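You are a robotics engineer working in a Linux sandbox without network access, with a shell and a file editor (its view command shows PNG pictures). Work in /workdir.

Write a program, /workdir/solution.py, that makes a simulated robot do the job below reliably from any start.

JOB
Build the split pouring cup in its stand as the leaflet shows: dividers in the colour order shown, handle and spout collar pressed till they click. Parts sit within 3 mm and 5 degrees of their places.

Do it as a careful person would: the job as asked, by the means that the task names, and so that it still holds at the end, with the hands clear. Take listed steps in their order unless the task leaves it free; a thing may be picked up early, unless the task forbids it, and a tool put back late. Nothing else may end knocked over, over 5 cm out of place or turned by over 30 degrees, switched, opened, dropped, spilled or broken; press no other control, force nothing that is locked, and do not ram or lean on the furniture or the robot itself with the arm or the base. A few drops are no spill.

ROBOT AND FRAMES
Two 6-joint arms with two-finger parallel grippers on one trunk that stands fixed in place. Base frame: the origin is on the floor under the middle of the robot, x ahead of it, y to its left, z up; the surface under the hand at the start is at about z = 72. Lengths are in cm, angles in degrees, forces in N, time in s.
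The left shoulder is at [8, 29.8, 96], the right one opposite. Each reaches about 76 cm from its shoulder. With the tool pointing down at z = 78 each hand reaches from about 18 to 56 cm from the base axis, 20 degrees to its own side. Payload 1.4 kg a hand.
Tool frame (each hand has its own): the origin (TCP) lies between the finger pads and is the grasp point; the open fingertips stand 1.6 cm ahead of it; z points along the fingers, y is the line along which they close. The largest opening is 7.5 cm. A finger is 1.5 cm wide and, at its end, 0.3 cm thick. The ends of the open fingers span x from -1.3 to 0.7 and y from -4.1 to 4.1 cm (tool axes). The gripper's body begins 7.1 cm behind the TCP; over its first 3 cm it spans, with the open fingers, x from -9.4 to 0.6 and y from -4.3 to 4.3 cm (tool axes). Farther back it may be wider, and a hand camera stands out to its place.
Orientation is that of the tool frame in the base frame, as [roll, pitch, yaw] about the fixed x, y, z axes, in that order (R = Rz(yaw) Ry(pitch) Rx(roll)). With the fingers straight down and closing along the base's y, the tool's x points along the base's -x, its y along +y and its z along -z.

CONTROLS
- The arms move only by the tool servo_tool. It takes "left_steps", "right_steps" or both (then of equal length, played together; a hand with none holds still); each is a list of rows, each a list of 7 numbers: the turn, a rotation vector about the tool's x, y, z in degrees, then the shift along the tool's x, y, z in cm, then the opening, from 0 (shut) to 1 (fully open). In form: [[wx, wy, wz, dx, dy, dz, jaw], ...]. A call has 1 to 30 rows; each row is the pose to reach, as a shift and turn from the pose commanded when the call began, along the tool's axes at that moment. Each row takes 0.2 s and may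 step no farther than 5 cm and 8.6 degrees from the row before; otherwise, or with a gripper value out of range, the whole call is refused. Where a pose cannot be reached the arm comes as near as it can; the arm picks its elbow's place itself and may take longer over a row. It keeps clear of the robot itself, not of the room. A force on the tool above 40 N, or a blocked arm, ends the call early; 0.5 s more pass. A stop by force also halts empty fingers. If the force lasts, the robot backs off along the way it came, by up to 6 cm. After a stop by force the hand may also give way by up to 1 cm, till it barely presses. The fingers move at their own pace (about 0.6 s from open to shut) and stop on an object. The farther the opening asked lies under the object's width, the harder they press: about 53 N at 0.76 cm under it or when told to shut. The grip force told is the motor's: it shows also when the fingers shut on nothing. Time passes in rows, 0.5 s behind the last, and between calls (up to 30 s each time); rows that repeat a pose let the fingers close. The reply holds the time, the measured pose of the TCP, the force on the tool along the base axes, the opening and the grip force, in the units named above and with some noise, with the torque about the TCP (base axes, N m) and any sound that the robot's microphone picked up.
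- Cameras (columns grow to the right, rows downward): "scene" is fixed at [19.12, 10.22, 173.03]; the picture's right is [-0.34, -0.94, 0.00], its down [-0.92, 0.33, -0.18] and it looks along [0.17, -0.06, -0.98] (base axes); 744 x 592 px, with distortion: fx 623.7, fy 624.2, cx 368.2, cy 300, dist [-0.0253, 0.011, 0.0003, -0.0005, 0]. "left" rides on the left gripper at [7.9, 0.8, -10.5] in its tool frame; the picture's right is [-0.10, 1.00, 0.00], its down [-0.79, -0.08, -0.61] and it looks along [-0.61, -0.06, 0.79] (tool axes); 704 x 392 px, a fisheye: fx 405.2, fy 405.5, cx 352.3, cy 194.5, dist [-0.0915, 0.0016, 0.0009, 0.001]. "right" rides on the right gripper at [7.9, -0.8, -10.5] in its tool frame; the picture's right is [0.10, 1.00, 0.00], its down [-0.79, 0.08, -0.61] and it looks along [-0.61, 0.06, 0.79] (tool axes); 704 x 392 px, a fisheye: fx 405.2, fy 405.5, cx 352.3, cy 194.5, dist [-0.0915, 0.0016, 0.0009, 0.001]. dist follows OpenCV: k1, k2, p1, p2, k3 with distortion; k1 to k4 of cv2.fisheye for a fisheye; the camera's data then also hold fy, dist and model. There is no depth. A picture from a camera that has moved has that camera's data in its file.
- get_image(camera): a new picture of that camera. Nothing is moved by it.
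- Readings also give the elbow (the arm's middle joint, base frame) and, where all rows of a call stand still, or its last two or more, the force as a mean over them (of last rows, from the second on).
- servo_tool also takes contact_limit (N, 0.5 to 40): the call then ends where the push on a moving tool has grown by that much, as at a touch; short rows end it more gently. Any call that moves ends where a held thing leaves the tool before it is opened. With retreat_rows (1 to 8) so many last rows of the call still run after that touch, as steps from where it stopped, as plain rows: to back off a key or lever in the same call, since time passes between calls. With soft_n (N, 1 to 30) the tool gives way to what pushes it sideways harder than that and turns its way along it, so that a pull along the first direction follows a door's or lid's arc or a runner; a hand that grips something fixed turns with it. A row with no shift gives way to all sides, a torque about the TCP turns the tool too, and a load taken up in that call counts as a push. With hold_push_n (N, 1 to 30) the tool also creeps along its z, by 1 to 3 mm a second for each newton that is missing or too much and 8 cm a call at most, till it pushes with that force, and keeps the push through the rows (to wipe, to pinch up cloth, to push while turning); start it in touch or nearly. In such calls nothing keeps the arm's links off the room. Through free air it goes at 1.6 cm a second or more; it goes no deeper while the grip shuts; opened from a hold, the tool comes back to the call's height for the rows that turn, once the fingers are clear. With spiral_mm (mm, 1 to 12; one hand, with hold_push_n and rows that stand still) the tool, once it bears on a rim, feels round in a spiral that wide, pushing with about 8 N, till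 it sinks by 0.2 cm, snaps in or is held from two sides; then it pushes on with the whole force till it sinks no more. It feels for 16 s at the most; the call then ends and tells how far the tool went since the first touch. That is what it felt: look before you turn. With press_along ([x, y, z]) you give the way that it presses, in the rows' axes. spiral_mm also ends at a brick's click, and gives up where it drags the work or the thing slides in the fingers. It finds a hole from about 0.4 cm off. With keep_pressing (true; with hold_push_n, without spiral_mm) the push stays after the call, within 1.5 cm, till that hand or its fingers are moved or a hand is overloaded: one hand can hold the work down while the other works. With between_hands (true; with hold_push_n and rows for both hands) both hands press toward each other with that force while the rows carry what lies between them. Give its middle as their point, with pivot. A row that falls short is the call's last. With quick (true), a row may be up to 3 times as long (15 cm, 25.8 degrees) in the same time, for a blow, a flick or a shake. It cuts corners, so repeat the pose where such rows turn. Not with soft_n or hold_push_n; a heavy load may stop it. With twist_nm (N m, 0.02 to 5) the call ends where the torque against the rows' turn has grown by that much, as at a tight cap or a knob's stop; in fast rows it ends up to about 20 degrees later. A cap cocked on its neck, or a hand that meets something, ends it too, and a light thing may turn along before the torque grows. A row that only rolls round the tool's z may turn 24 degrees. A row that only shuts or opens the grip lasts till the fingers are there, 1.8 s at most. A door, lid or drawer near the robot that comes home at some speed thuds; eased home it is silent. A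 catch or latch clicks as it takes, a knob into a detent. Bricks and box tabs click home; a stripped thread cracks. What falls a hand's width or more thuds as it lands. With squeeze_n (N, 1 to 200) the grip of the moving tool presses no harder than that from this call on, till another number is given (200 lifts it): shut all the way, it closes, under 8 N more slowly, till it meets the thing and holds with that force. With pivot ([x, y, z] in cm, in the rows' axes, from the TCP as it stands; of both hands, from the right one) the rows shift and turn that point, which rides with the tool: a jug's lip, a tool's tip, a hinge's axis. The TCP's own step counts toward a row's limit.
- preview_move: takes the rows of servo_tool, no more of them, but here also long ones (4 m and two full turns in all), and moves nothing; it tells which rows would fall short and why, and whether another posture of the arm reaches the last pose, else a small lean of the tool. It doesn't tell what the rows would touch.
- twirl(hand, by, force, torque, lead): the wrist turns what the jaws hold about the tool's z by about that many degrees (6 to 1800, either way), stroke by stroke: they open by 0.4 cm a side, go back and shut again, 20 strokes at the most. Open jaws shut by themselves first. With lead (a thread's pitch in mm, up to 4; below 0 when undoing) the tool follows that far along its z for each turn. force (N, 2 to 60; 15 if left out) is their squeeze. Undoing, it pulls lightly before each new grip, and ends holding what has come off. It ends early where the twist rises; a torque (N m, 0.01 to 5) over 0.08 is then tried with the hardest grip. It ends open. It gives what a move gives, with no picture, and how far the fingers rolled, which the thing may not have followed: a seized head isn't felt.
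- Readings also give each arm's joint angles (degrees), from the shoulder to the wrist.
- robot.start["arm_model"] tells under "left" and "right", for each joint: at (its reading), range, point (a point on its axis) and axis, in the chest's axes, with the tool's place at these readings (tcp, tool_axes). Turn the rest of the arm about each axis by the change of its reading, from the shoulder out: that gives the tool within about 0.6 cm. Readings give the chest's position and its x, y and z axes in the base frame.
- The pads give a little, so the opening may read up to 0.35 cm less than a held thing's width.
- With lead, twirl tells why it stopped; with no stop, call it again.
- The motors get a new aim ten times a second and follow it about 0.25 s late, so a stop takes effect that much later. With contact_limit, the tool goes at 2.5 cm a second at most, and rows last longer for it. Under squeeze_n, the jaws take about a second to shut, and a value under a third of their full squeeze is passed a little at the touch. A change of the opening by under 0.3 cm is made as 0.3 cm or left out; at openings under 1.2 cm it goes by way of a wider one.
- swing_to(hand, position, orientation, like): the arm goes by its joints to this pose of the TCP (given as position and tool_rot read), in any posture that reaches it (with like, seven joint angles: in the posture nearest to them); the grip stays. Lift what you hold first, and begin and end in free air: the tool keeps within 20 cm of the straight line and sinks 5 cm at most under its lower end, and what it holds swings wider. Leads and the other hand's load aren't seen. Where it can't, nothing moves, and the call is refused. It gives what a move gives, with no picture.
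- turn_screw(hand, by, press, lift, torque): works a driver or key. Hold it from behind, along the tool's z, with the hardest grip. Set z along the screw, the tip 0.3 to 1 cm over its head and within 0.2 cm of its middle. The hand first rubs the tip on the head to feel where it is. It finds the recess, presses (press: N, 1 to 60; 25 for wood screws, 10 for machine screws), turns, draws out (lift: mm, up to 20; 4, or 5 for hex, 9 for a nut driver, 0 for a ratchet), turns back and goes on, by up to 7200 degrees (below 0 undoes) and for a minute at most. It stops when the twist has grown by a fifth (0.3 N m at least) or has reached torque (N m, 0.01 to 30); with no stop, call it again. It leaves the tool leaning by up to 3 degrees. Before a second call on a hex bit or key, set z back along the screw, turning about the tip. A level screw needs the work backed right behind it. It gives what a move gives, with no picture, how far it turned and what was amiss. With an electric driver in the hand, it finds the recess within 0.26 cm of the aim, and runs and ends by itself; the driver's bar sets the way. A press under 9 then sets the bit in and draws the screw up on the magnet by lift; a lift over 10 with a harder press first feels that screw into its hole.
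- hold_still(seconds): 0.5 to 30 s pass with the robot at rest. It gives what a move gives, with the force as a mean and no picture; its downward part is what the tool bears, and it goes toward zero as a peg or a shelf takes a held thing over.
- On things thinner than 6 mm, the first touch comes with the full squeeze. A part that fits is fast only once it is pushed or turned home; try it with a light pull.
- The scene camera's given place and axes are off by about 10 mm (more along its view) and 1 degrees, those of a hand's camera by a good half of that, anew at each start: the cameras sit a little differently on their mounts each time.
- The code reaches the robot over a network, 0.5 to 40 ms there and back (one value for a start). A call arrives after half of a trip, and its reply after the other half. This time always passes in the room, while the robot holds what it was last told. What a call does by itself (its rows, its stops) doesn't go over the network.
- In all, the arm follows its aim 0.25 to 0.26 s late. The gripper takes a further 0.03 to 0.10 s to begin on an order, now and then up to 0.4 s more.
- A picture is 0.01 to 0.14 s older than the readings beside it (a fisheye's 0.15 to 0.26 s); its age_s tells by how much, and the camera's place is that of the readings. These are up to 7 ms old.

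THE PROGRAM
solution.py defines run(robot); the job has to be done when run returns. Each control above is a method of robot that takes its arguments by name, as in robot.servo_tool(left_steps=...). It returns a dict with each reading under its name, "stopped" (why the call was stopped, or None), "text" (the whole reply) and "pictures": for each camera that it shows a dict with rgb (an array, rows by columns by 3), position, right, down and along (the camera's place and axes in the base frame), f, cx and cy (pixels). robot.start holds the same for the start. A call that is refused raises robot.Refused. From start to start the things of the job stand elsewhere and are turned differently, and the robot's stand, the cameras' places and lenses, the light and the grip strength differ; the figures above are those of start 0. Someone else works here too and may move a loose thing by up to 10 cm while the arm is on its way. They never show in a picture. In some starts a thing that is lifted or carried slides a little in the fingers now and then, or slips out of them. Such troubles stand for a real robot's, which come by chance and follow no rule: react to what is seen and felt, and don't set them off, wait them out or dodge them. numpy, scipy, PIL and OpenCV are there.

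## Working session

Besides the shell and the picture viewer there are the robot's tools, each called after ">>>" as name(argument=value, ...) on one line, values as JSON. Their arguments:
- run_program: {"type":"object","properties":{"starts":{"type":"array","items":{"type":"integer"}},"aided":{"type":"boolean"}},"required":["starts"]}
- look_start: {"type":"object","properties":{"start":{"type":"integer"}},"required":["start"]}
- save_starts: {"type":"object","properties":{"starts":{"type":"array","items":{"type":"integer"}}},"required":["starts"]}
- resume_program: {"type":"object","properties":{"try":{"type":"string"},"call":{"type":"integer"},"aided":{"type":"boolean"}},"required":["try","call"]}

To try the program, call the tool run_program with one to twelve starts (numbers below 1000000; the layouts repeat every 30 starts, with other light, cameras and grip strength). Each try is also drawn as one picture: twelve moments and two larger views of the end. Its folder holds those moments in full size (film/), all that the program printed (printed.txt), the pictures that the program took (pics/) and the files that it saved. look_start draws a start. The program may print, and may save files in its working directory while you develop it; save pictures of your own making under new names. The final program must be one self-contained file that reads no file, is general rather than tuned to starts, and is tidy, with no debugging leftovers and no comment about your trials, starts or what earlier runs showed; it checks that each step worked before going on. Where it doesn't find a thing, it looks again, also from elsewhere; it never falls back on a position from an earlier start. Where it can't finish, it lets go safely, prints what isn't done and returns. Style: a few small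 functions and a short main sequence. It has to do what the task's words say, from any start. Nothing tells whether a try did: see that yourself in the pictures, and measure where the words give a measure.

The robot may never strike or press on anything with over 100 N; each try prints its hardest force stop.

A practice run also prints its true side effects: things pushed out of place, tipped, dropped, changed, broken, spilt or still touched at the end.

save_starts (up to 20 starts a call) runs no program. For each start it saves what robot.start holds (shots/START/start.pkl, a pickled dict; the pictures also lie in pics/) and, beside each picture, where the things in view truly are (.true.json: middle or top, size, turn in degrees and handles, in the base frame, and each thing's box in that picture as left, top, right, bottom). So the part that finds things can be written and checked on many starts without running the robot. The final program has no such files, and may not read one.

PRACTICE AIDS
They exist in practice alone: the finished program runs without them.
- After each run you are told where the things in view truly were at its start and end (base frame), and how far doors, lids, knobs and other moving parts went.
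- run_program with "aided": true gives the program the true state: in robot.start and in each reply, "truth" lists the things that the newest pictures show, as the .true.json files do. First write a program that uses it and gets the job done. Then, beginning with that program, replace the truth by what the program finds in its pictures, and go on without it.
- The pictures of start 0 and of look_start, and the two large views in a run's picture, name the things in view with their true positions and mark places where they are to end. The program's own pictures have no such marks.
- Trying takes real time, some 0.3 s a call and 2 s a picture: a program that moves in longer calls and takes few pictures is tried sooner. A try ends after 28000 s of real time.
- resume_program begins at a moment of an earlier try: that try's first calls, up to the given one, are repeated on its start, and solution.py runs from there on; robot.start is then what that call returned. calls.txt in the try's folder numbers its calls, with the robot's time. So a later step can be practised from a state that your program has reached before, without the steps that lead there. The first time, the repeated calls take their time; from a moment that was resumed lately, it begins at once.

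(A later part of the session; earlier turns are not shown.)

```bash
cd /workdir; cat src/d_*.py src/e_*.py
```

```text
# ---------------------------------------------------------------- arms
# Joints: heading, shoulder, elbow, wrist pitch, wrist yaw, roll (degrees).

UPPER_ARM, FOREARM, ELBOW_BEND, WRIST_LINK = 26.4, 25.22, 13.76, 7.39
WRIST = np.array([-4.4, 0, -16.62])
LINKS = np.array([(0, 0, 0), (2, 0, 0), (0, 0, UPPER_ARM), (0, 0, FOREARM), (0, 0, WRIST_LINK), (0, 0, 0)])
AXES = np.array([(0, 0, 1), (0, 1, 0), (0, 1, 0), (0, 1, 0), (-1, 0, 0), (0, 0, -1)])
LOWEST, HIGHEST = np.array([-110, -40, 30, -70, -65, -115]), np.array([110, 105, 150, 76, 65, 115])
FRICTION = np.array([0.26, 0.87, 0.62, 0.65, 0.47, 0.42])  # degrees by which a joint trails its command
CREEP = np.array([0.15, 0.07, 0.22, 0.55, 0.18, 0.22])  # in a move this short it trails by half as much
EASE = 1 - np.array([[0.8], [0.6], [0.4], [0.2], [0], [0]]) ** 2  # the last step is drawn out, so as not to overshoot
STIFFNESS = np.radians([8000, 8000, 8000, 1000, 1000, 1000])  # N cm per degree
DOWN = turned(1, 180)
REST = np.array([0, -10, 95, 65, 0, 0])
OPENING = 7.5
MOUNTS = {'left': pose((7.95, 0.78, -10.48), (-28.45, -31.38, 91.78)),
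          'right': pose((7.95, -0.78, -10.48), (-30.6, -27.7, 81.05))}


class Trouble(Exception):
    """A step did not work out."""


class Failure(Exception):
    """The job cannot be finished."""


def chain(base, joints):
    """The pose of each link, and last of the tool."""
    links = [pose(base)]
    for offset, axis, angle in zip(LINKS, AXES, np.moveaxis(joints + [0, 0, -ELBOW_BEND, ELBOW_BEND, 0, 0], -1, 0)):
        links.append(links[-1] @ pose(offset, np.multiply.outer(angle, axis)))
    return links[1:] + [links[-1] @ pose(-WRIST)]


def inverse(base, T):
    """Joint angles for tool poses. Out of reach, the elbow angle falls below its limit."""
    wrist = T[..., :3, 3] + T[..., :3, :3] @ WRIST - base
    heading = np.arctan2(wrist[..., 1], wrist[..., 0])
    c, s, M = np.cos(heading)[..., None], np.sin(heading)[..., None], T[..., :3, :3] * [-1, 1, -1]
    out, side = c * M[..., 0, :] + s * M[..., 1, :], c * M[..., 1, :] - s * M[..., 0, :]
    pitch = np.arctan2(out[..., 2], M[..., 2, 2]) + np.pi
    r = np.hypot(wrist[..., 0], wrist[..., 1]) - LINKS[1, 0] - WRIST_LINK * np.sin(pitch)
    z = wrist[..., 2] - WRIST_LINK * np.cos(pitch)
    cosine = (r ** 2 + z ** 2 - UPPER_ARM ** 2 - FOREARM ** 2) / (2 * UPPER_ARM * FOREARM)
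    bend = np.arccos(cosine.clip(-1, 1)) - (cosine - 1).clip(0)
    shoulder = np.arctan2(r, z) - np.arctan2(FOREARM * np.sin(bend), UPPER_ARM + FOREARM * np.cos(bend))
    elbow = bend + np.radians(ELBOW_BEND)
    return np.degrees(np.stack([heading, shoulder, elbow, pitch - shoulder - elbow,
                                -np.arcsin(side[..., 2].clip(-1, 1)), np.arctan2(side[..., 0], side[..., 1])], -1))


def slack(joints):
    """Degrees left to the nearest joint limit."""
    return np.minimum(joints - LOWEST, HIGHEST - joints).min(-1)


class Arm:
    """One arm, driven by joint angles that allow for its friction and for the errors of its readings."""

    def __init__(self, robot, side):
        self.robot, self.side = robot, side
        self.base = np.array([6, 30 if side == 'left' else -30, 96])
        self.offsets = np.zeros(6)
        self.jaw, self.held, self.grip, self.clicked = OPENING, None, None, False
        self.note(robot.start)
        self.command = self.reading
        self.mount = self.find_mount(Picture(robot.start['pictures'][side], self))
        self.look(robot.start)

    def note(self, reply):
        self.text, self.width = reply['text'], reply[self.side + '_width']
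        self.clicked |= 'snap' in self.text
        axes = Rotation.from_euler('xyz', reply[self.side + '_tool_rot'], degrees=True).as_matrix()
        self.reading = inverse(self.base, frame(reply[self.side + '_position'], axes))

    def find_mount(self, picture):
        """How the camera sits, from the open fingers in its picture."""
        guess = inv(MOUNTS[self.side])
        views = [(picture, np.eye(4), [(PALM, guess)])]
        return inv(locate(fingers(OPENING), views, guess, carried(spread(0.5, 0.4), inv(guess))).T)

    @property
    def joints(self):
        return self.reading + self.offsets

    @property
    def tool(self):
        return self.forward(self.joints)

    @property
    def empty(self):
        return self.width < max(0.04, self.grasp.thickness - 0.7)

    def forward(self, joints):
        return chain(self.base, joints)[-1]

    def solve(self, T):
        return inverse(self.base, T)

    def hand(self, T, width=None):
        """The shapes that ride with the tool, and their poses."""
        parts = [(HAND, T), (fingers(round(self.width if width is None else width, 1)), T)]
        return parts + [(SHAPES[self.held], T @ inv(self.grip))] if self.held else parts

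    def bulk(self, joints=None, width=None):
        links = chain(self.base, self.joints if joints is None else joints)
        return self.hand(links[-1], width) + list(zip((UPPER_ARM_SHAPE, FOREARM_SHAPE, WRIST_SHAPE), links[1:]))

    def send(self, commands, **options):
        """Plays rows of joint commands. Gives the reason of a stop, if there was one."""
        ends = np.array([self.command, *commands])
        tools = self.forward(ends)
        counts = 1 + norm(twist_of(inv(tools[:-1]) @ tools[1:]) / [4.5, 4.5, 4.5, 8, 8, 8], axis=1).astype(int)
        commands = np.vstack([np.linspace(a, b, n + 1)[1:] for a, b, n in zip(ends, ends[1:], counts)])
        for rows in np.split(commands, range(30, len(commands), 30)):
            steps = twist_of(inv(self.forward(self.command)) @ self.forward(rows))
            steps = [[*step[3:], *step[:3], self.jaw / OPENING] for step in steps.tolist()]
            reply = self.robot.servo_tool(**{self.side + '_steps': steps}, **options)
            self.note(reply)
            stopped = reply['stopped'] or ('out of reach' if 'out of reach' in self.text else None)
            self.command = self.reading if stopped else rows[-1]
            if self.held and self.empty:
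                raise Trouble(f'the {self.held} has slipped out')
            if stopped:
                return stopped

    def bearing(self, joints, force, point):
        """How far the commands must lie beyond the joint angles for a force at a point."""
        links = np.array(chain(self.base, joints)[:6])
        axes = (links[:, :3, :3] @ AXES[..., None])[..., 0]
        return np.cross(axes, point - links[:, :3, 3]) @ force / STIFFNESS

    def load(self, path):
        """The same for the weight of the held part, along a path."""
        if self.held not in WEIGHTS:
            return 0
        centres = apply(self.forward(path) @ inv(self.grip), [SHAPES[self.held].centre])[:, 0]
        return np.array([self.bearing(joints, (0, 0, WEIGHTS[self.held]), at) for joints, at in zip(path, centres)])

    def follow(self, path, free=True, extra=0.0, **options):
        """Goes through joint angles. What it misses in free air corrects its account of what has been commanded."""
        move = path[-1] - self.joints
        way = move / (abs(move) + CREEP)
        commands = np.vstack([self.command, path - self.offsets + way * FRICTION + self.load(path) + extra])
        stopped = self.send([*commands[1:-1], *(commands[-2] + EASE * (commands[-1] - commands[-2]))], **options)
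        if free and not stopped:
            self.command = self.command - 0.32 * (path[-1] - self.joints).clip(-1, 1) * abs(way)
        if free and (stopped or norm(twist_of(inv(self.tool) @ self.forward(path[-1])) / np.repeat((2.2, 6), 3)) > 1):
            self.send([self.reading])
            raise Trouble(f'the {self.side} arm was held up')
        return stopped

    def shares(self, a, b, pace):
        """Eased steps from one set of joint angles to another, of about so many cm a row at the most."""
        tools = self.forward(np.linspace(a, b, 9))
        steps = twist_of(inv(tools[:-1]) @ tools[1:])
        count = int(11 * max(norm(steps[:, :3], axis=1).max(), norm(steps[:, 3:], axis=1).max() / 1.8) / pace) + 1
        even = np.arange(1, count + 1) / count
        return even - 0.35 * np.sin(2 * np.pi * even) / (2 * np.pi)

    def swing(self, joints):
        pace = 3.0 if min(joints[2], self.joints[2]) > 35 else 1.5  # a straight arm takes its own friction for a push
        self.follow(self.joints + self.shares(self.joints, joints, pace)[:, None] * (joints - self.joints))

    def line(self, T, pace=1.5, **options):
        path = self.solve(between(self.tool, T, self.shares(self.joints, self.solve(T), pace)))
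        if slack(path).min() < -8:
            raise Trouble(f'the {self.side} arm cannot reach')
        return self.follow(path, **options)

    def settle(self, T, tolerance=0.1, point=(0, 0, 0)):
        """Corrects until a point that rides with the tool is where the pose T puts it."""
        for attempt in range(12):
            self.line(T)
            error = norm((apply(self.tool, point) - apply(T, point)) * [1, 1, 0.5])
            if error < tolerance + 0.04 * max(attempt - 4, 0):
                return
            if error > 0.7 and attempt > 3:
                break
        raise Trouble(f'the {self.side} arm does not get to its place')

    def coax(self, T, point=(0, 0, 0), pace=1.5):
        """Like settle, where the tool may touch something: it insists a little on joints that keep falling short."""
        extra, short = np.zeros(6), np.zeros(6)
        for attempt in range(6):
            self.line(T, pace, free=False, extra=extra)
            if norm(apply(self.tool, point) - apply(T, point)) < 0.15 + 0.04 * attempt:
                return
            before, short = short, self.solve(T) - self.joints
            extra = (extra + 0.6 * np.median([before, short, np.zeros(6)], axis=0)).clip(-0.7, 0.7)

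    def set_jaw(self, width, **options):
        self.jaw = width
        self.send([self.command] * 3, **options)

    def look(self, reply=None):
        self.picture = Picture((reply or self.robot.get_image(camera=self.side))['pictures'][self.side], self)
        self.picture.blockers = [(fingers(round(self.width, 1)), inv(self.mount)), (PALM, inv(self.mount))]
        return self.picture
# ---------------------------------------------------------------- the bench

class Bench:
    """Where the things are, and how the two arms move among them and look at them."""

    def __init__(self, robot):
        self.arms = [Arm(robot, 'left'), Arm(robot, 'right')]
        self.random = np.random.default_rng(0)
        self.seats = {}  # name: (the thing it sits in or None, its pose there)
        self.tracks = {}  # name: its sightings since it last moved, as (arm, joint readings, pose seen from the tool)
        self.history = []  # all tracks of things on the table
        self.furniture, self.unseen = list(FURNITURE), []  # both are kept clear of
        self.ground, self.refound = None, None  # the frame of the bare table top; the thing last searched for anew

    def other(self, arm):
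        return self.arms[arm is self.arms[0]]

    def place(self, name):
        parent, T = self.seats[name]
        return self.place(parent) @ T if parent else T

    def put(self, name, T, parent=None):
        self.seats[name] = parent, T
        self.tracks[name] = []
        if name in LEVELS and not parent:
            self.history.append((name, self.tracks[name]))

    def root(self, name):
        """The thing on the table that the part is, or sits in."""
        parent = self.seats.get(name, [None])[0]
        return self.root(parent) if parent else name

    def children(self, name):
        return [other for other, (parent, _) in self.seats.items() if parent == name]

    def ensemble(self, name):
        """The shape by which a thing is known from afar: with all that sits in it."""
        solids = [apply(self.seats[child][1], solid) for child in self.children(name) for solid in SHAPES[child].solids]
        return Shape(SHAPES[name].solids + solids, step=0.9) if solids else PRINT if name == 'leaflet' else SHAPES[name]

    def things(self, *without):
        return [(SHAPES[name], self.place(name)) for name in self.seats
                if name not in without and self.root(name) in self.seats]

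    def obstacles(self, arm):
        return self.things() + self.furniture + self.unseen + self.other(arm).bulk()

    def look(self, arm):
        picture = arm.look()
        picture.around = self.other(arm).bulk()
        return picture

    def view(self, picture, *without):
        to_camera = inv(picture.tool @ picture.arm.mount)
        return picture, to_camera, [(shape, to_camera @ T) for shape, T in self.things(*without) + picture.around]

    def doubt(self, picture, T):
        """Covariance of where a thing at the pose T shows, from the errors of the arm's readings."""
        count = sum(seer is picture.arm for _, track in self.history for seer, _, _ in track)
        return carried(spread(0.35, 0.8 + 3 / (1 + count)), inv(T) @ picture.tool)

    def sight(self, picture, name, shift=0.3, angle=1.0, least=0.28):
        """Fits a thing near where it should be, and remembers what was seen."""
        guess = self.place(name)
        cov = self.doubt(picture, guess) + spread((shift, shift, 0.3), (0.3, 0.3, angle))
        found = locate(SHAPES[name], [self.view(picture, name)], guess, cov)
        if found.score < max(least, 0.42 * (name == 'body')) or found.support < 10 / least or norm((found.T - guess)[:2, 3]) > 2.5:
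            return None
        self.record(name, [(picture, found)])
        return found

    def record(self, name, sightings):
        self.tracks[name] += [(picture.arm, picture.reading, inv(picture.tool) @ found.T) for picture, found in sightings]
        self.calibrate()
        self.shift(name, upright(sightings[-1][0].tool @ self.tracks[name][-1][2], SHAPES[name].centre))

    def shift(self, name, T):
        parent = self.seats[name][0]
        self.seats[name] = parent, inv(self.place(parent)) @ T if parent else T

    def calibrate(self):
        """Finds the errors of the joint readings: each thing stands level, and in one place from every side."""
        tracks = [(name, track) for name, track in self.history if track]
        arms, readings, seen = zip(*(sighting for _, track in tracks for sighting in track))
        sides, readings, seen = np.array([self.arms.index(arm) for arm in arms]), np.array(readings), np.array(seen)
        bases = np.array([arm.base for arm in arms])
        groups = np.repeat(np.arange(len(tracks)), [len(track) for _, track in tracks])
        levels, firsts = np.array([LEVELS[name] for name, _ in tracks])[groups], np.searchsorted(groups, groups)
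        mean = (groups[:, None] == groups) / np.bincount(groups)[groups, None]
        noise = (norm(seen[:, :3, 3] - MOUNTS['left'][:3, 3], axis=1, keepdims=True) / 24).clip(1) ** 1.5

        def errors(offsets):
            places = chain(bases, readings + offsets.reshape(2, 6)[sides])[-1] @ seen
            flat = np.c_[places[:, :2, 3] / 0.25, yaw_of(inv(places[firsts]) @ places) / 0.6]
            misses = np.c_[flat - mean @ flat, (places[:, 2, 3] - levels) / 0.3, np.degrees(places[:, 2, :2]) / 0.6]
            return np.r_[offsets / np.tile([0.5, 0.7, 0.7, 2.5, 2.5, 2.5], 2), np.arcsinh(misses / noise).ravel()]

        best = least_squares(errors, np.r_[self.arms[0].offsets, self.arms[1].offsets], ftol=1e-3).x
        self.arms[0].offsets, self.arms[1].offsets = best[:6], best[6:]

    def make_room(self, arm, joints):
        """Sends the other arm to rest if it is near any of these sets of joint angles."""
        other = self.other(arm)
        if not other.held and clearance(arm.bulk(joints), other.bulk()).min() < 3 and not self.go(other, REST):
            self.go(arm, REST)
            self.go(other, REST)

    def route(self, arm, goal):
        """A short way to these joint angles that keeps clear of everything, or None."""
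        ends, obstacles = np.array([arm.joints, goal]), self.obstacles(arm)
        tools, room = arm.forward(ends), clearance(arm.bulk(ends), obstacles)

        def clear(path):
            gone = norm(arm.forward(path)[:, None, :3, 3] - tools[:, :3, 3], axis=2)
            return clearance(arm.bulk(path), obstacles, 3.0) >= (room - 0.15 * abs(room) + 0.15 * gone).min(1).clip(None, 3)

        size = self.random.uniform(2, 24, (70, 2))
        shifts = self.random.normal((0, 0, 0.6), (0.3, 0.3, 0.35), (70, 2, 3)) * size[..., None]
        near = arm.solve(pose(shifts) @ tools @ raised(-self.random.uniform(0, size / 2))).reshape(-1, 6)
        far = self.random.dirichlet((0.6, 0.6, 0.6), 100) @ [*ends, REST] + self.random.normal(0, 12, (100, 6))
        stops = np.clip(np.vstack([near, far]), LOWEST + 3, HIGHEST - 3)
        stops = np.vstack([ends, stops[clear(stops)]])
        lengths, checked = norm((stops[:, None] - stops) * [1, 1, 1, 0.5, 0.5, 0.3], axis=2) + 12, set()
        for _ in range(500):
            before, way = dijkstra(lengths, indices=1, return_predecessors=True)[1], [0]
            if before[0] < 0:
                return None
            while way[-1] != 1:
                way.append(before[way[-1]])
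            for a, b in set(zip(way, way[1:])) - checked:
                checked.add((a, b))
                if not clear(np.linspace(stops[a], stops[b], 2 + int(abs(stops[a] - stops[b]).max() / 2.5))).all():
                    lengths[a, b] = lengths[b, a] = np.inf
            if np.isfinite(lengths[way[:-1], way[1:]]).all():
                return stops[way[1:]]

    def go(self, arm, goal):
        """Moves the arm to these joint angles if there is a clear way, and tells whether there was."""
        route = self.route(arm, goal)
        for joints in [] if route is None else route:
            arm.swing(joints)
        return route is not None

    def travel(self, arm, goal):
        """Like go, but the other arm has to give way if need be."""
        if slack(goal) < -4:
            raise Trouble(f'the {arm.side} arm cannot reach')
        self.make_room(arm, goal[None])
        other = self.other(arm)
        if not (self.go(arm, goal) or not other.held and self.go(other, REST) and self.go(arm, goal)):
            raise Trouble(f'there is no clear way for the {arm.side} arm')

    def viewpoint(self, arm, subjects, reach, apart=None, busy=()):
        """Joint angles from which the camera has a good view of the subjects, each a (shape, pose)."""
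        centre = np.mean([apply(T, shape.centre) for shape, T in subjects], 0)
        az, tilt, far, roll, up, side = self.random.uniform(
            (0, 15, reach[0], 0, -20, -25), (360, 72, reach[1], 360, 3, 25), (30000, 6)).T
        cameras = (pose(centre) @ turned(2, az) @ turned(1, 180 - tilt) @ raised(-far)
                   @ turned(2, roll) @ turned(0, up) @ turned(1, side))
        tools = cameras @ inv(arm.mount)
        joints, ways = arm.solve(tools), unit(cameras[:, :3, 3] - centre)
        merit = -0.8 * np.log(far) - abs(joints - arm.joints).max(1) / 500
        if apart is not None:
            merit += 1.2 * norm(np.cross(ways, unit(apart - centre)), axis=1).clip(0, 0.8)
        usable = np.flatnonzero(slack(joints) > 4)[:700]
        usable = usable[clearance(arm.bulk(joints[usable]), self.obstacles(arm) + list(busy)) > 3.2]
        if not len(usable):
            raise Trouble('there is no room for the camera')
        usable = usable[np.argsort(-merit[usable] - self.random.normal(0, 0.2, len(usable)))[:90]]
        scene = {id(shape): (shape, T) for shape, T in self.things() + self.other(arm).bulk() + subjects}
        for k in usable:
            to_camera = inv(cameras[k])
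            blockers = [(shape, to_camera @ T) for shape, T in [*scene.values(), *arm.hand(tools[k])[2:]]]
            merit[k] += 2.5 * np.mean([np.log(3 + len(arm.picture.visible(shape, to_camera @ T, blockers)))
                                       for shape, T in subjects])
        return joints[usable[np.argmax(merit[usable])]]

    def peer(self, arm, subjects, reach=(17, 30), **wishes):
        """Takes a picture of the subjects from a good viewpoint."""
        for farther in (0, 6, 12, 20):
            try:
                self.travel(arm, self.viewpoint(arm, subjects, (reach[0] + farther / 2, reach[1] + farther), **wishes))
                return self.look(arm)
            except Trouble:
                continue
        raise Trouble(f'the {arm.side} camera finds no place to look from')

    def glance(self, shape, T, reach=(28, 55)):
        """A picture by one of the free hands, and rather the nearer one."""
        arm = min((arm for arm in self.arms if not arm.held),
                  key=lambda arm: norm(arm.base - T[:3, 3]) + self.random.normal(0, 8))
        return self.peer(arm, [(shape, T)], reach=reach, apart=(arm.tool @ arm.mount)[:3, 3])

    def check_hold(self, arm):
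        """Finds how the part sits in the fingers."""
        guess, cov = inv(arm.grip), spread((0.3, 0.1, 0.3), (2, 3, 2))
        if arm.held in TINTS:  # a flat plate can only slide along the pads
            guess = moved(twist_of(guess @ arm.grasp.T) * (1, 0, 1, 0, 1, 0)) @ inv(arm.grasp.T)
            cov = spread((0.3, 0.05, 0.3), (0.5, 3, 0.5))
        found = locate(SHAPES[arm.held], [(arm.look(), inv(arm.mount), ())], guess, carried(cov, inv(guess)))
        if found.score < 0.25:
            raise Trouble(f'the {arm.held} is not in the hand')
        arm.grip = inv(found.T)

    def compare(self, picture, name, target, guess, cov, least=0.28):
        """The twist, with its covariance, by which a part stands off its guessed pose on the target; None if unseen."""
        found = self.sight(picture, target, least=least)
        if found:
            to_camera = inv(picture.arm.mount) @ self.tracks[target][-1][2]
            part = locate(SHAPES[name], [(picture, to_camera, self.view(picture)[2])], guess, cov)
            off = twist_of(inv(guess) @ part.T)
            if part.score > 0.24 and part.support > 12 and off @ inv(cov) @ off < 40:
                noise = spread(0.03, (0.2, 0.2, 3 if name in TINTS else 0.2))
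                return off, part.cov + carried(found.cov, inv(part.T)) + noise

    def measure(self, eye, name, target, guess, cov, count, busy=()):
        """The pose of a part on the target, from so many new viewpoints or, for 0, from where the camera is."""
        place = self.place(target)
        subjects, found, apart = [(SHAPES[name], place @ guess), (SHAPES[target], place)], [(np.zeros(6), cov)], None
        for attempt in range(5):
            picture = self.peer(eye, subjects, apart=apart, busy=busy) if count or attempt else self.look(eye)
            apart = (eye.tool @ eye.mount)[:3, 3]
            found += filter(None, [self.compare(picture, name, target, guess, 2 * cov)])
            if len(found) > max(count, 1):
                return guess @ moved(np.linalg.solve(sum(inv(c) for _, c in found), sum(inv(c) @ x for x, c in found)))
        raise Trouble(f'the {name} is not to be seen at the {target}')

    def observe(self, arm, target, busy, count):
        """The other hand watches how the held part stands to the target; both poses are corrected."""
        guess = inv(self.place(target)) @ arm.tool @ inv(arm.grip)
        cov = carried(spread(0.4, (0.8, 2, 0.8)), arm.grip) if count else spread(0.1, 0.4)
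        place = self.place(target)
        relative = self.measure(self.other(arm), arm.held, target, guess, cov, count, busy)
        place = pose(arm.tool[:3, 3] - (place @ relative @ arm.grip)[:3, 3]) @ place
        self.shift(target, place)
        arm.grip = inv(place @ relative) @ arm.tool
```

```bash
cd /workdir; cat src/f_*.py src/g_*.py
```

```text
# ---------------------------------------------------------------- finding things

FLIP = turned(2, 180)
PARS = {'body': 0.45, 'leaflet': 0.45}  # the score of a fit that says neither yes nor no, if not 0.3


class Guess:
    """A place where a thing may stand, either way round, and what the pictures say to it."""

    def __init__(self, name, shape, T):
        self.shape, self.T, self.par = shape, T, PARS.get(name, 0.3)
        self.voters, self.sightings = set(), {}
        self.totals = np.zeros((2, 2))  # for either way round: the edge points that bear it out, and all in view

    @property
    def ways(self):
        """How much speaks for either way round."""
        return self.totals @ (1, -0.27)

    @property
    def evidence(self):
        return self.totals[self.ways.argmax()] @ (1, -self.par)

    def covers(self, T):
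        return any(norm(twist_of(inv(self.T) @ way) / np.repeat((2.5, 8), 3)) < 1 for way in (T, T @ FLIP))

    def weigh(self, bench, picture):
        view, self.sightings[picture] = bench.view(picture), []
        if len(picture.visible(self.shape, view[1] @ self.T, view[2])) > 40:
            ways = [(T, bench.doubt(picture, T) + spread((0.6, 0.6, 0.2), (0.3, 0.3, 2))) for T in (self.T, self.T @ FLIP)]
            first = [locate(self.shape, [view], T, cov, 2) for T, cov in ways]
            second = [fit(self.shape, [view], T, cov, other.T @ FLIP) for (T, cov), other in zip(ways, first[::-1])]
            self.sightings[picture] = [max(pair, key=self.worth) for pair in zip(first, second)]
            self.totals += [(found.support, found.count) for found in self.sightings[picture]]

    def worth(self, found):
        return found.support - self.par * found.count

    def good(self):
        """The pictures that bear it out the better way round, with their sightings; the clearest comes last."""
        seen = [(picture, both[self.ways.argmax()]) for picture, both in self.sightings.items() if both]
        return sorted((pair for pair in seen if pair[1].score > self.par + 0.04), key=lambda pair: self.worth(pair[1]))


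def propose(bench, name, shape, picture, region, guesses):
    """Adds to the guesses what a search of the picture brings up."""
    for found in search(shape, bench.view(picture), *region)[:3]:
        T = pose((*apply(found.T, shape.centre * (0, 0, 1))[:2], LEVELS[name]), (0, 0, yaw_of(found.T)))
        if found.score > 0.25 and clearance([(shape, T[None])], bench.things())[0] > -1:
            if not any(guess.covers(T) for guess in guesses):
                guesses.append(Guess(name, shape, T))
            for guess in guesses:
                guess.voters |= {picture} if guess.covers(T) else set()


def find(bench, name, album, near, radius, yaws=range(0, 360, 8)):
    """Looks for a thing on the table until pictures agree on its place and on which way round it stands."""
    shape, guesses, searched, best = bench.ensemble(name), [], [], None
    for attempt in range(len(album) + 9):
        fresh = [picture for picture in album if picture not in searched]
        if best and attempt % 4 < 3:
            fresh = [picture for picture, _ in best.good()[::-1] if picture in fresh and len(best.voters) < 2]
            fresh = fresh or [bench.glance(shape, best.T)]
        fresh = fresh or [bench.glance(PATCH, pose((*near[:2] + bench.random.uniform(-1, 1, 2) * (radius - 14), TABLE)))]
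        album += [] if fresh[0] in album else fresh
        searched.append(fresh[0])
        propose(bench, name, shape, fresh[0], (near, radius, np.array(yaws)), guesses)
        for guess, picture in itertools.product(guesses, album):
            if picture not in guess.sightings:
                guess.weigh(bench, picture)
        best = max((guess for guess in guesses if guess.evidence > 30), key=lambda guess: guess.evidence, default=None)
        print(name, attempt, len(album), [round(g.evidence) for g in guesses], best and (len(best.voters), round(np.ptp(best.ways))))
        if best and (len(best.voters) > 1 or attempt > 5) and best.evidence > 100 and np.ptp(best.ways) > 30:
            bench.put(name, best.T)
            return bench.record(name, best.good())
    raise Trouble(f'the {name} is not to be found')


def tally(picture, to_camera, blockers, spots):
    """For five groups of points, how well each shows each of the five colours."""
    points = apply(to_camera, spots.reshape(-1, 3))
    pixels = picture.project(points)
    seen = np.isin(np.arange(len(points)), picture.unhidden(points, [*picture.blockers, *blockers])) & (points[:, 2] > 1)
    matches = [cv2.remap(picture.likeness(tint), np.float32(pixels)[None], None, cv2.INTER_LINEAR)[0] * seen
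               for tint in TINTS.values()]
    return np.reshape(matches, (5, 5, -1)).mean(2).T


def colours(bench, name, album, spots):
    """The colours at five groups of points on a thing, from as many pictures as it takes to be sure."""
    shape, counts = bench.ensemble(name), np.zeros((5, 5))
    for attempt in range(len(album) + 6):
        guess = bench.place(name)
        picture = album[attempt] if attempt < len(album) else bench.glance(shape, guess)
        view = bench.view(picture, name, *bench.children(name))
        found = locate(shape, [view], guess, bench.doubt(picture, guess) + spread(0.4, 1))
        if found.score > 0.4:
            counts += tally(*view[:1], view[1] @ found.T, view[2], spots)
        ranked = sorted(itertools.permutations(range(5)), key=lambda order: -counts[range(5), order].sum())
        print(name, attempt, found.score.round(2), counts[range(5), ranked[0]], counts[range(5), ranked[0]].sum() - counts[range(5), ranked[1]].sum())
        if counts[range(5), ranked[0]].sum() > counts[range(5), ranked[1]].sum() + 1:
            return [list(TINTS)[k] for k in ranked[0]]
    raise Trouble(f'the colours of the {name} cannot be made out')


def mark_out(bench):
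    """Keeps clear of all that lies behind the leaflet, and of nothing else that is unseen."""
    stand = bench.ground = bench.place('stand')
    depth = apply(inv(stand) @ bench.place('leaflet'), SHAPES['leaflet'].corners)[:, 1].max()
    bench.furniture, bench.unseen = FURNITURE + [(HALF_SPACE, stand @ pose((0, depth, 0)))], []


def survey(bench):
    """Finds everything on the table. Gives the order of the dividers that the leaflet shows."""
    album, bench.unseen = [arm.picture for arm in bench.arms], UNSEEN
    for arm in bench.arms:
        arm.swing(REST)
        arm.set_jaw(1.0)
    for k, aim in enumerate(((50, 20), (50, 0), (68, 25), (66, 5), (62, 5), (62, -12))):
        album.insert(k, bench.peer(bench.arms[k % 2], [(PATCH, pose((*aim, TABLE)))], reach=(38, 60)))
    middle = np.array((58, 12))
    for name, T in zip([*TINTS, 'handle'], [*SLOTS, POST]):
        bench.put(name, T, 'holder')
    find(bench, 'holder', album, middle, 32)
    for name, T in zip(colours(bench, 'holder', album, apply(np.array(SLOTS), TAB)), SLOTS):
        bench.put(name, T, 'holder')
    T = bench.place('holder')
    find(bench, 'leaflet', album, apply(T, (0, 28, 0)), 24, yaw_of(T) + np.arange(-36, 37, 4))
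    for name in ('collar', 'body'):
        find(bench, name, album, middle, 32)
    T = bench.place('leaflet')
    find(bench, 'stand', album, apply(T, (0, -13, 0)), 20, yaw_of(T) + np.arange(-16, 17, 4))
    mark_out(bench)
    return colours(bench, 'leaflet', album, SWATCHES)
# ---------------------------------------------------------------- grasps

class Grasp:
    """A grasp on a top edge: the tool's pose on the part, and its pose before the closing fingers swing the part in line."""

    def __init__(self, point, yaw, lean, depth, thickness, opening, swing=0, cost=0):
        T = turned(2, yaw) @ turned(1, 180 - lean)
        tips = apply(T, [(0.67, 0, 1.6), (-0.29, 0, 1.6)])
        T[:3, 3] = (0, 0, -depth - tips[:, 2].min()) - tips.mean(0) * (0.5, 0.5, 0)
        self.T, self.take = pose(point) @ T, pose(point, (0, 0, swing)) @ T
        self.thickness, self.opening = thickness, min(opening + abs(swing) / 20, OPENING)
        self.cost = cost + abs(lean - 10) / 8 + abs(swing) / 3


def grasps(points, yaw, depth, thickness, opening, swings=(0,), cost=0, leans=range(-36, 77, 4)):
    return [Grasp(point, yaw + flip, lean, depth, thickness, opening, swing, cost)
            for point, flip, lean, swing in itertools.product(points, (0, 180), leans, swings)]


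STEEP = (40, 45, 50, 55, 58, 61, 64, 67, 70, 73, 76)
COLLAR_ENDS = grasps([(x, 0.4, 2.3) for x in (-6.13, 6.13)], 90, 1.1, 0.23, 1.4)
COLLAR_FRONT = grasps([(x, -2.82, 2.3) for x in (-3, -1, 1, 3)], 0, 1.1, 0.23, 1.2, cost=1)
COLLAR_WINGS = [grasp for side in (-1, 1) for grasp in grasps(
    [(3 * side, 5.05, 2.62)], -35 * side, 0.7, 0.25, 1.4, (0, -20, 20), 14, np.arange(44, 57, 1.5))]
GRASPS = {
    'body': grasps([(x, 0, 8.5) for x in (-5.87, 5.87)], 90, 2.3, 0.25, 1.7)
    + grasps([(x, y, 8.5) for x in (-5.87, 5.87) for y in (-0.8, 0.8)], 90, 1.3, 0.25, 1.6, (0, -14, 14, -26, 26), 2, STEEP)
    + grasps([(x, 0, 8.5) for x in (-3, 0, 3)], 0, 1.8, 5.4, OPENING, cost=1)
    + grasps([(x, 0, 8.5) for x in (-3.5, 3.5)], 0, 1.3, 5.4, OPENING, (-15, 15), 2, STEEP),
    'collar': COLLAR_ENDS + COLLAR_FRONT + COLLAR_WINGS,
    'handle': grasps([(0, -1.9, 3.5)], 90, 1.1, 1.6, 2.8) + grasps([(0, -2.3, 3.5)], 90, 1.1, 1.6, 2.8, cost=4),
    **dict.fromkeys(TINTS, grasps([(0, 0, 9.9)], 90, 1.8, 0.3, 1.4, leans=range(-36, 77, 2))
                    + grasps([(0, 0, 9.9)], 0, 1.4, 2.6, 3.8, cost=8, leans=range(-36, 77, 2))),
}
LIFTS = {'body': 4.5, 'collar': 4.5, 'handle': 4.5, **dict.fromkeys(TINTS, 4.5)}
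BACK_OFF = 4.0


def approach(places, grips, lift):
    """Tool poses at the grasp, backed off from it, and with the part lifted."""
    tools = places @ grips
    return np.stack([tools, tools @ raised(-BACK_OFF), raised(lift) @ tools], -3)


def room(bench, arm, name, place, grips, opening, lift):
    """For each grip, by how much the arm has room to take or leave the part at this place."""
    links = chain(arm.base, arm.solve(approach(place, grips, lift)).reshape(-1, 6))
    obstacles = bench.things(name) + FURNITURE + [(SHAPES[name], place)]
    obstacles += bench.other(arm).bulk() if bench.other(arm).held else []
    parts = [(HAND, links[-1]), (FOREARM_SHAPE, links[2]), (WRIST_SHAPE, links[3])]
    spare = np.minimum(clearance([(fingers(opening), links[-1])], obstacles, 1.0) - 0.1, clearance(parts, obstacles, 2.0) - 0.6)
    return spare.reshape(-1, 3).min(1)


def stages(bench, name):
    """Free places on the table, turned every way."""
    level = TABLE - SHAPES[name].corners[:, 2].min() * (name not in LEVELS)
    cells = pose([(x, y, level) for x in np.arange(30, 80, 2.5) for y in np.arange(-20, 50, 2.5)])
    places = (cells[:, None] @ turned(2, np.arange(0, 360, 15))).reshape(-1, 4, 4)
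    corners = apply(inv(bench.ground) @ places, SHAPES[name].corners)[..., :2]
    places = places[((corners > GROUND[0]) & (corners < GROUND[1])).all((1, 2))]
    return places[clearance([(SHAPES[name], places)], bench.things(name), 3.0) > 2]


def plan(bench, name, goal, lift):
    """The arm and the grasp to take the part with, and where to set it down on the way if it needs another grasp."""
    places = np.array([bench.place(name), goal, *(stages(bench, name) if name in LEVELS else [])])
    lifts = np.r_[LIFTS[name], lift, np.full(len(places) - 2, LIFTS[name])]
    choice = GRASPS[name]
    grips = [np.array([g.take for g in choice])] + [np.array([g.T for g in choice])] * len(places)
    openings = np.array([g.opening for g in choice])
    ease = np.array([[slack(arm.solve(approach(*stop))).min(1) for arm in bench.arms] for stop in zip(places, grips, lifts)])
    costs = (14 - ease).clip(0) / 2 + 6 * (3 - ease).clip(0) + [g.cost / 2 + 5 for g in choice]
    costs[ease < -1] = np.inf
    flat, checked = costs.reshape(len(places), -1), set()
    while True:
        togo = [np.where(np.arange(len(places)) == 1, 0, np.inf)]  # with at most 0, 1, 2, 3 more grasps
        for _ in range(3):
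            togo.append(np.minimum(togo[-1], (flat + (flat + togo[-1][:, None])[1:].min(0)).min(1)))
        if togo[-1][0] == np.inf:
            raise Trouble(f'no grasp brings the {name} to its place')
        route = [(0, None)]
        while route[-1][0] != 1:
            total = (flat[route[-1][0]] + flat + togo[-1 - len(route)][:, None])[1:]
            stop, option = np.unravel_index(total.argmin(), total.shape)
            route.append((stop + 1, option))
        unchecked = {stop for stop, _ in route} - checked
        if not unchecked:
            stop, option = route[1]
            return bench.arms[option // len(choice)], choice[option % len(choice)], places[stop] if stop > 1 else None
        checked |= unchecked
        for stop, side, opening in itertools.product(unchecked, (0, 1), set(openings)):
            some = np.flatnonzero((costs[stop, side] < np.inf) & (openings == opening))
            if len(some):
                spare = room(bench, bench.arms[side], name, places[stop], grips[stop][some], opening, lifts[stop])
                costs[stop, side, some] += np.where(spare > 0, 6 * (0.4 - spare).clip(0), np.inf)


def handiest(bench, arm, name, choice):
    """The best of these grasps to take hold of the part where it sits, or None."""
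    place, grips = bench.place(name), np.array([grasp.T for grasp in choice])
    ease = slack(arm.solve(approach(place, grips, 0))).min(1)
    usable = (ease > 2) & (room(bench, arm, name, place, grips, choice[0].opening, 0) > 0)
    costs = (14 - ease).clip(0) / 2 + [grasp.cost + abs(grasp.T[0, 3]) for grasp in choice]
    return choice[np.where(usable, costs, np.inf).argmin()] if usable.any() else None
```

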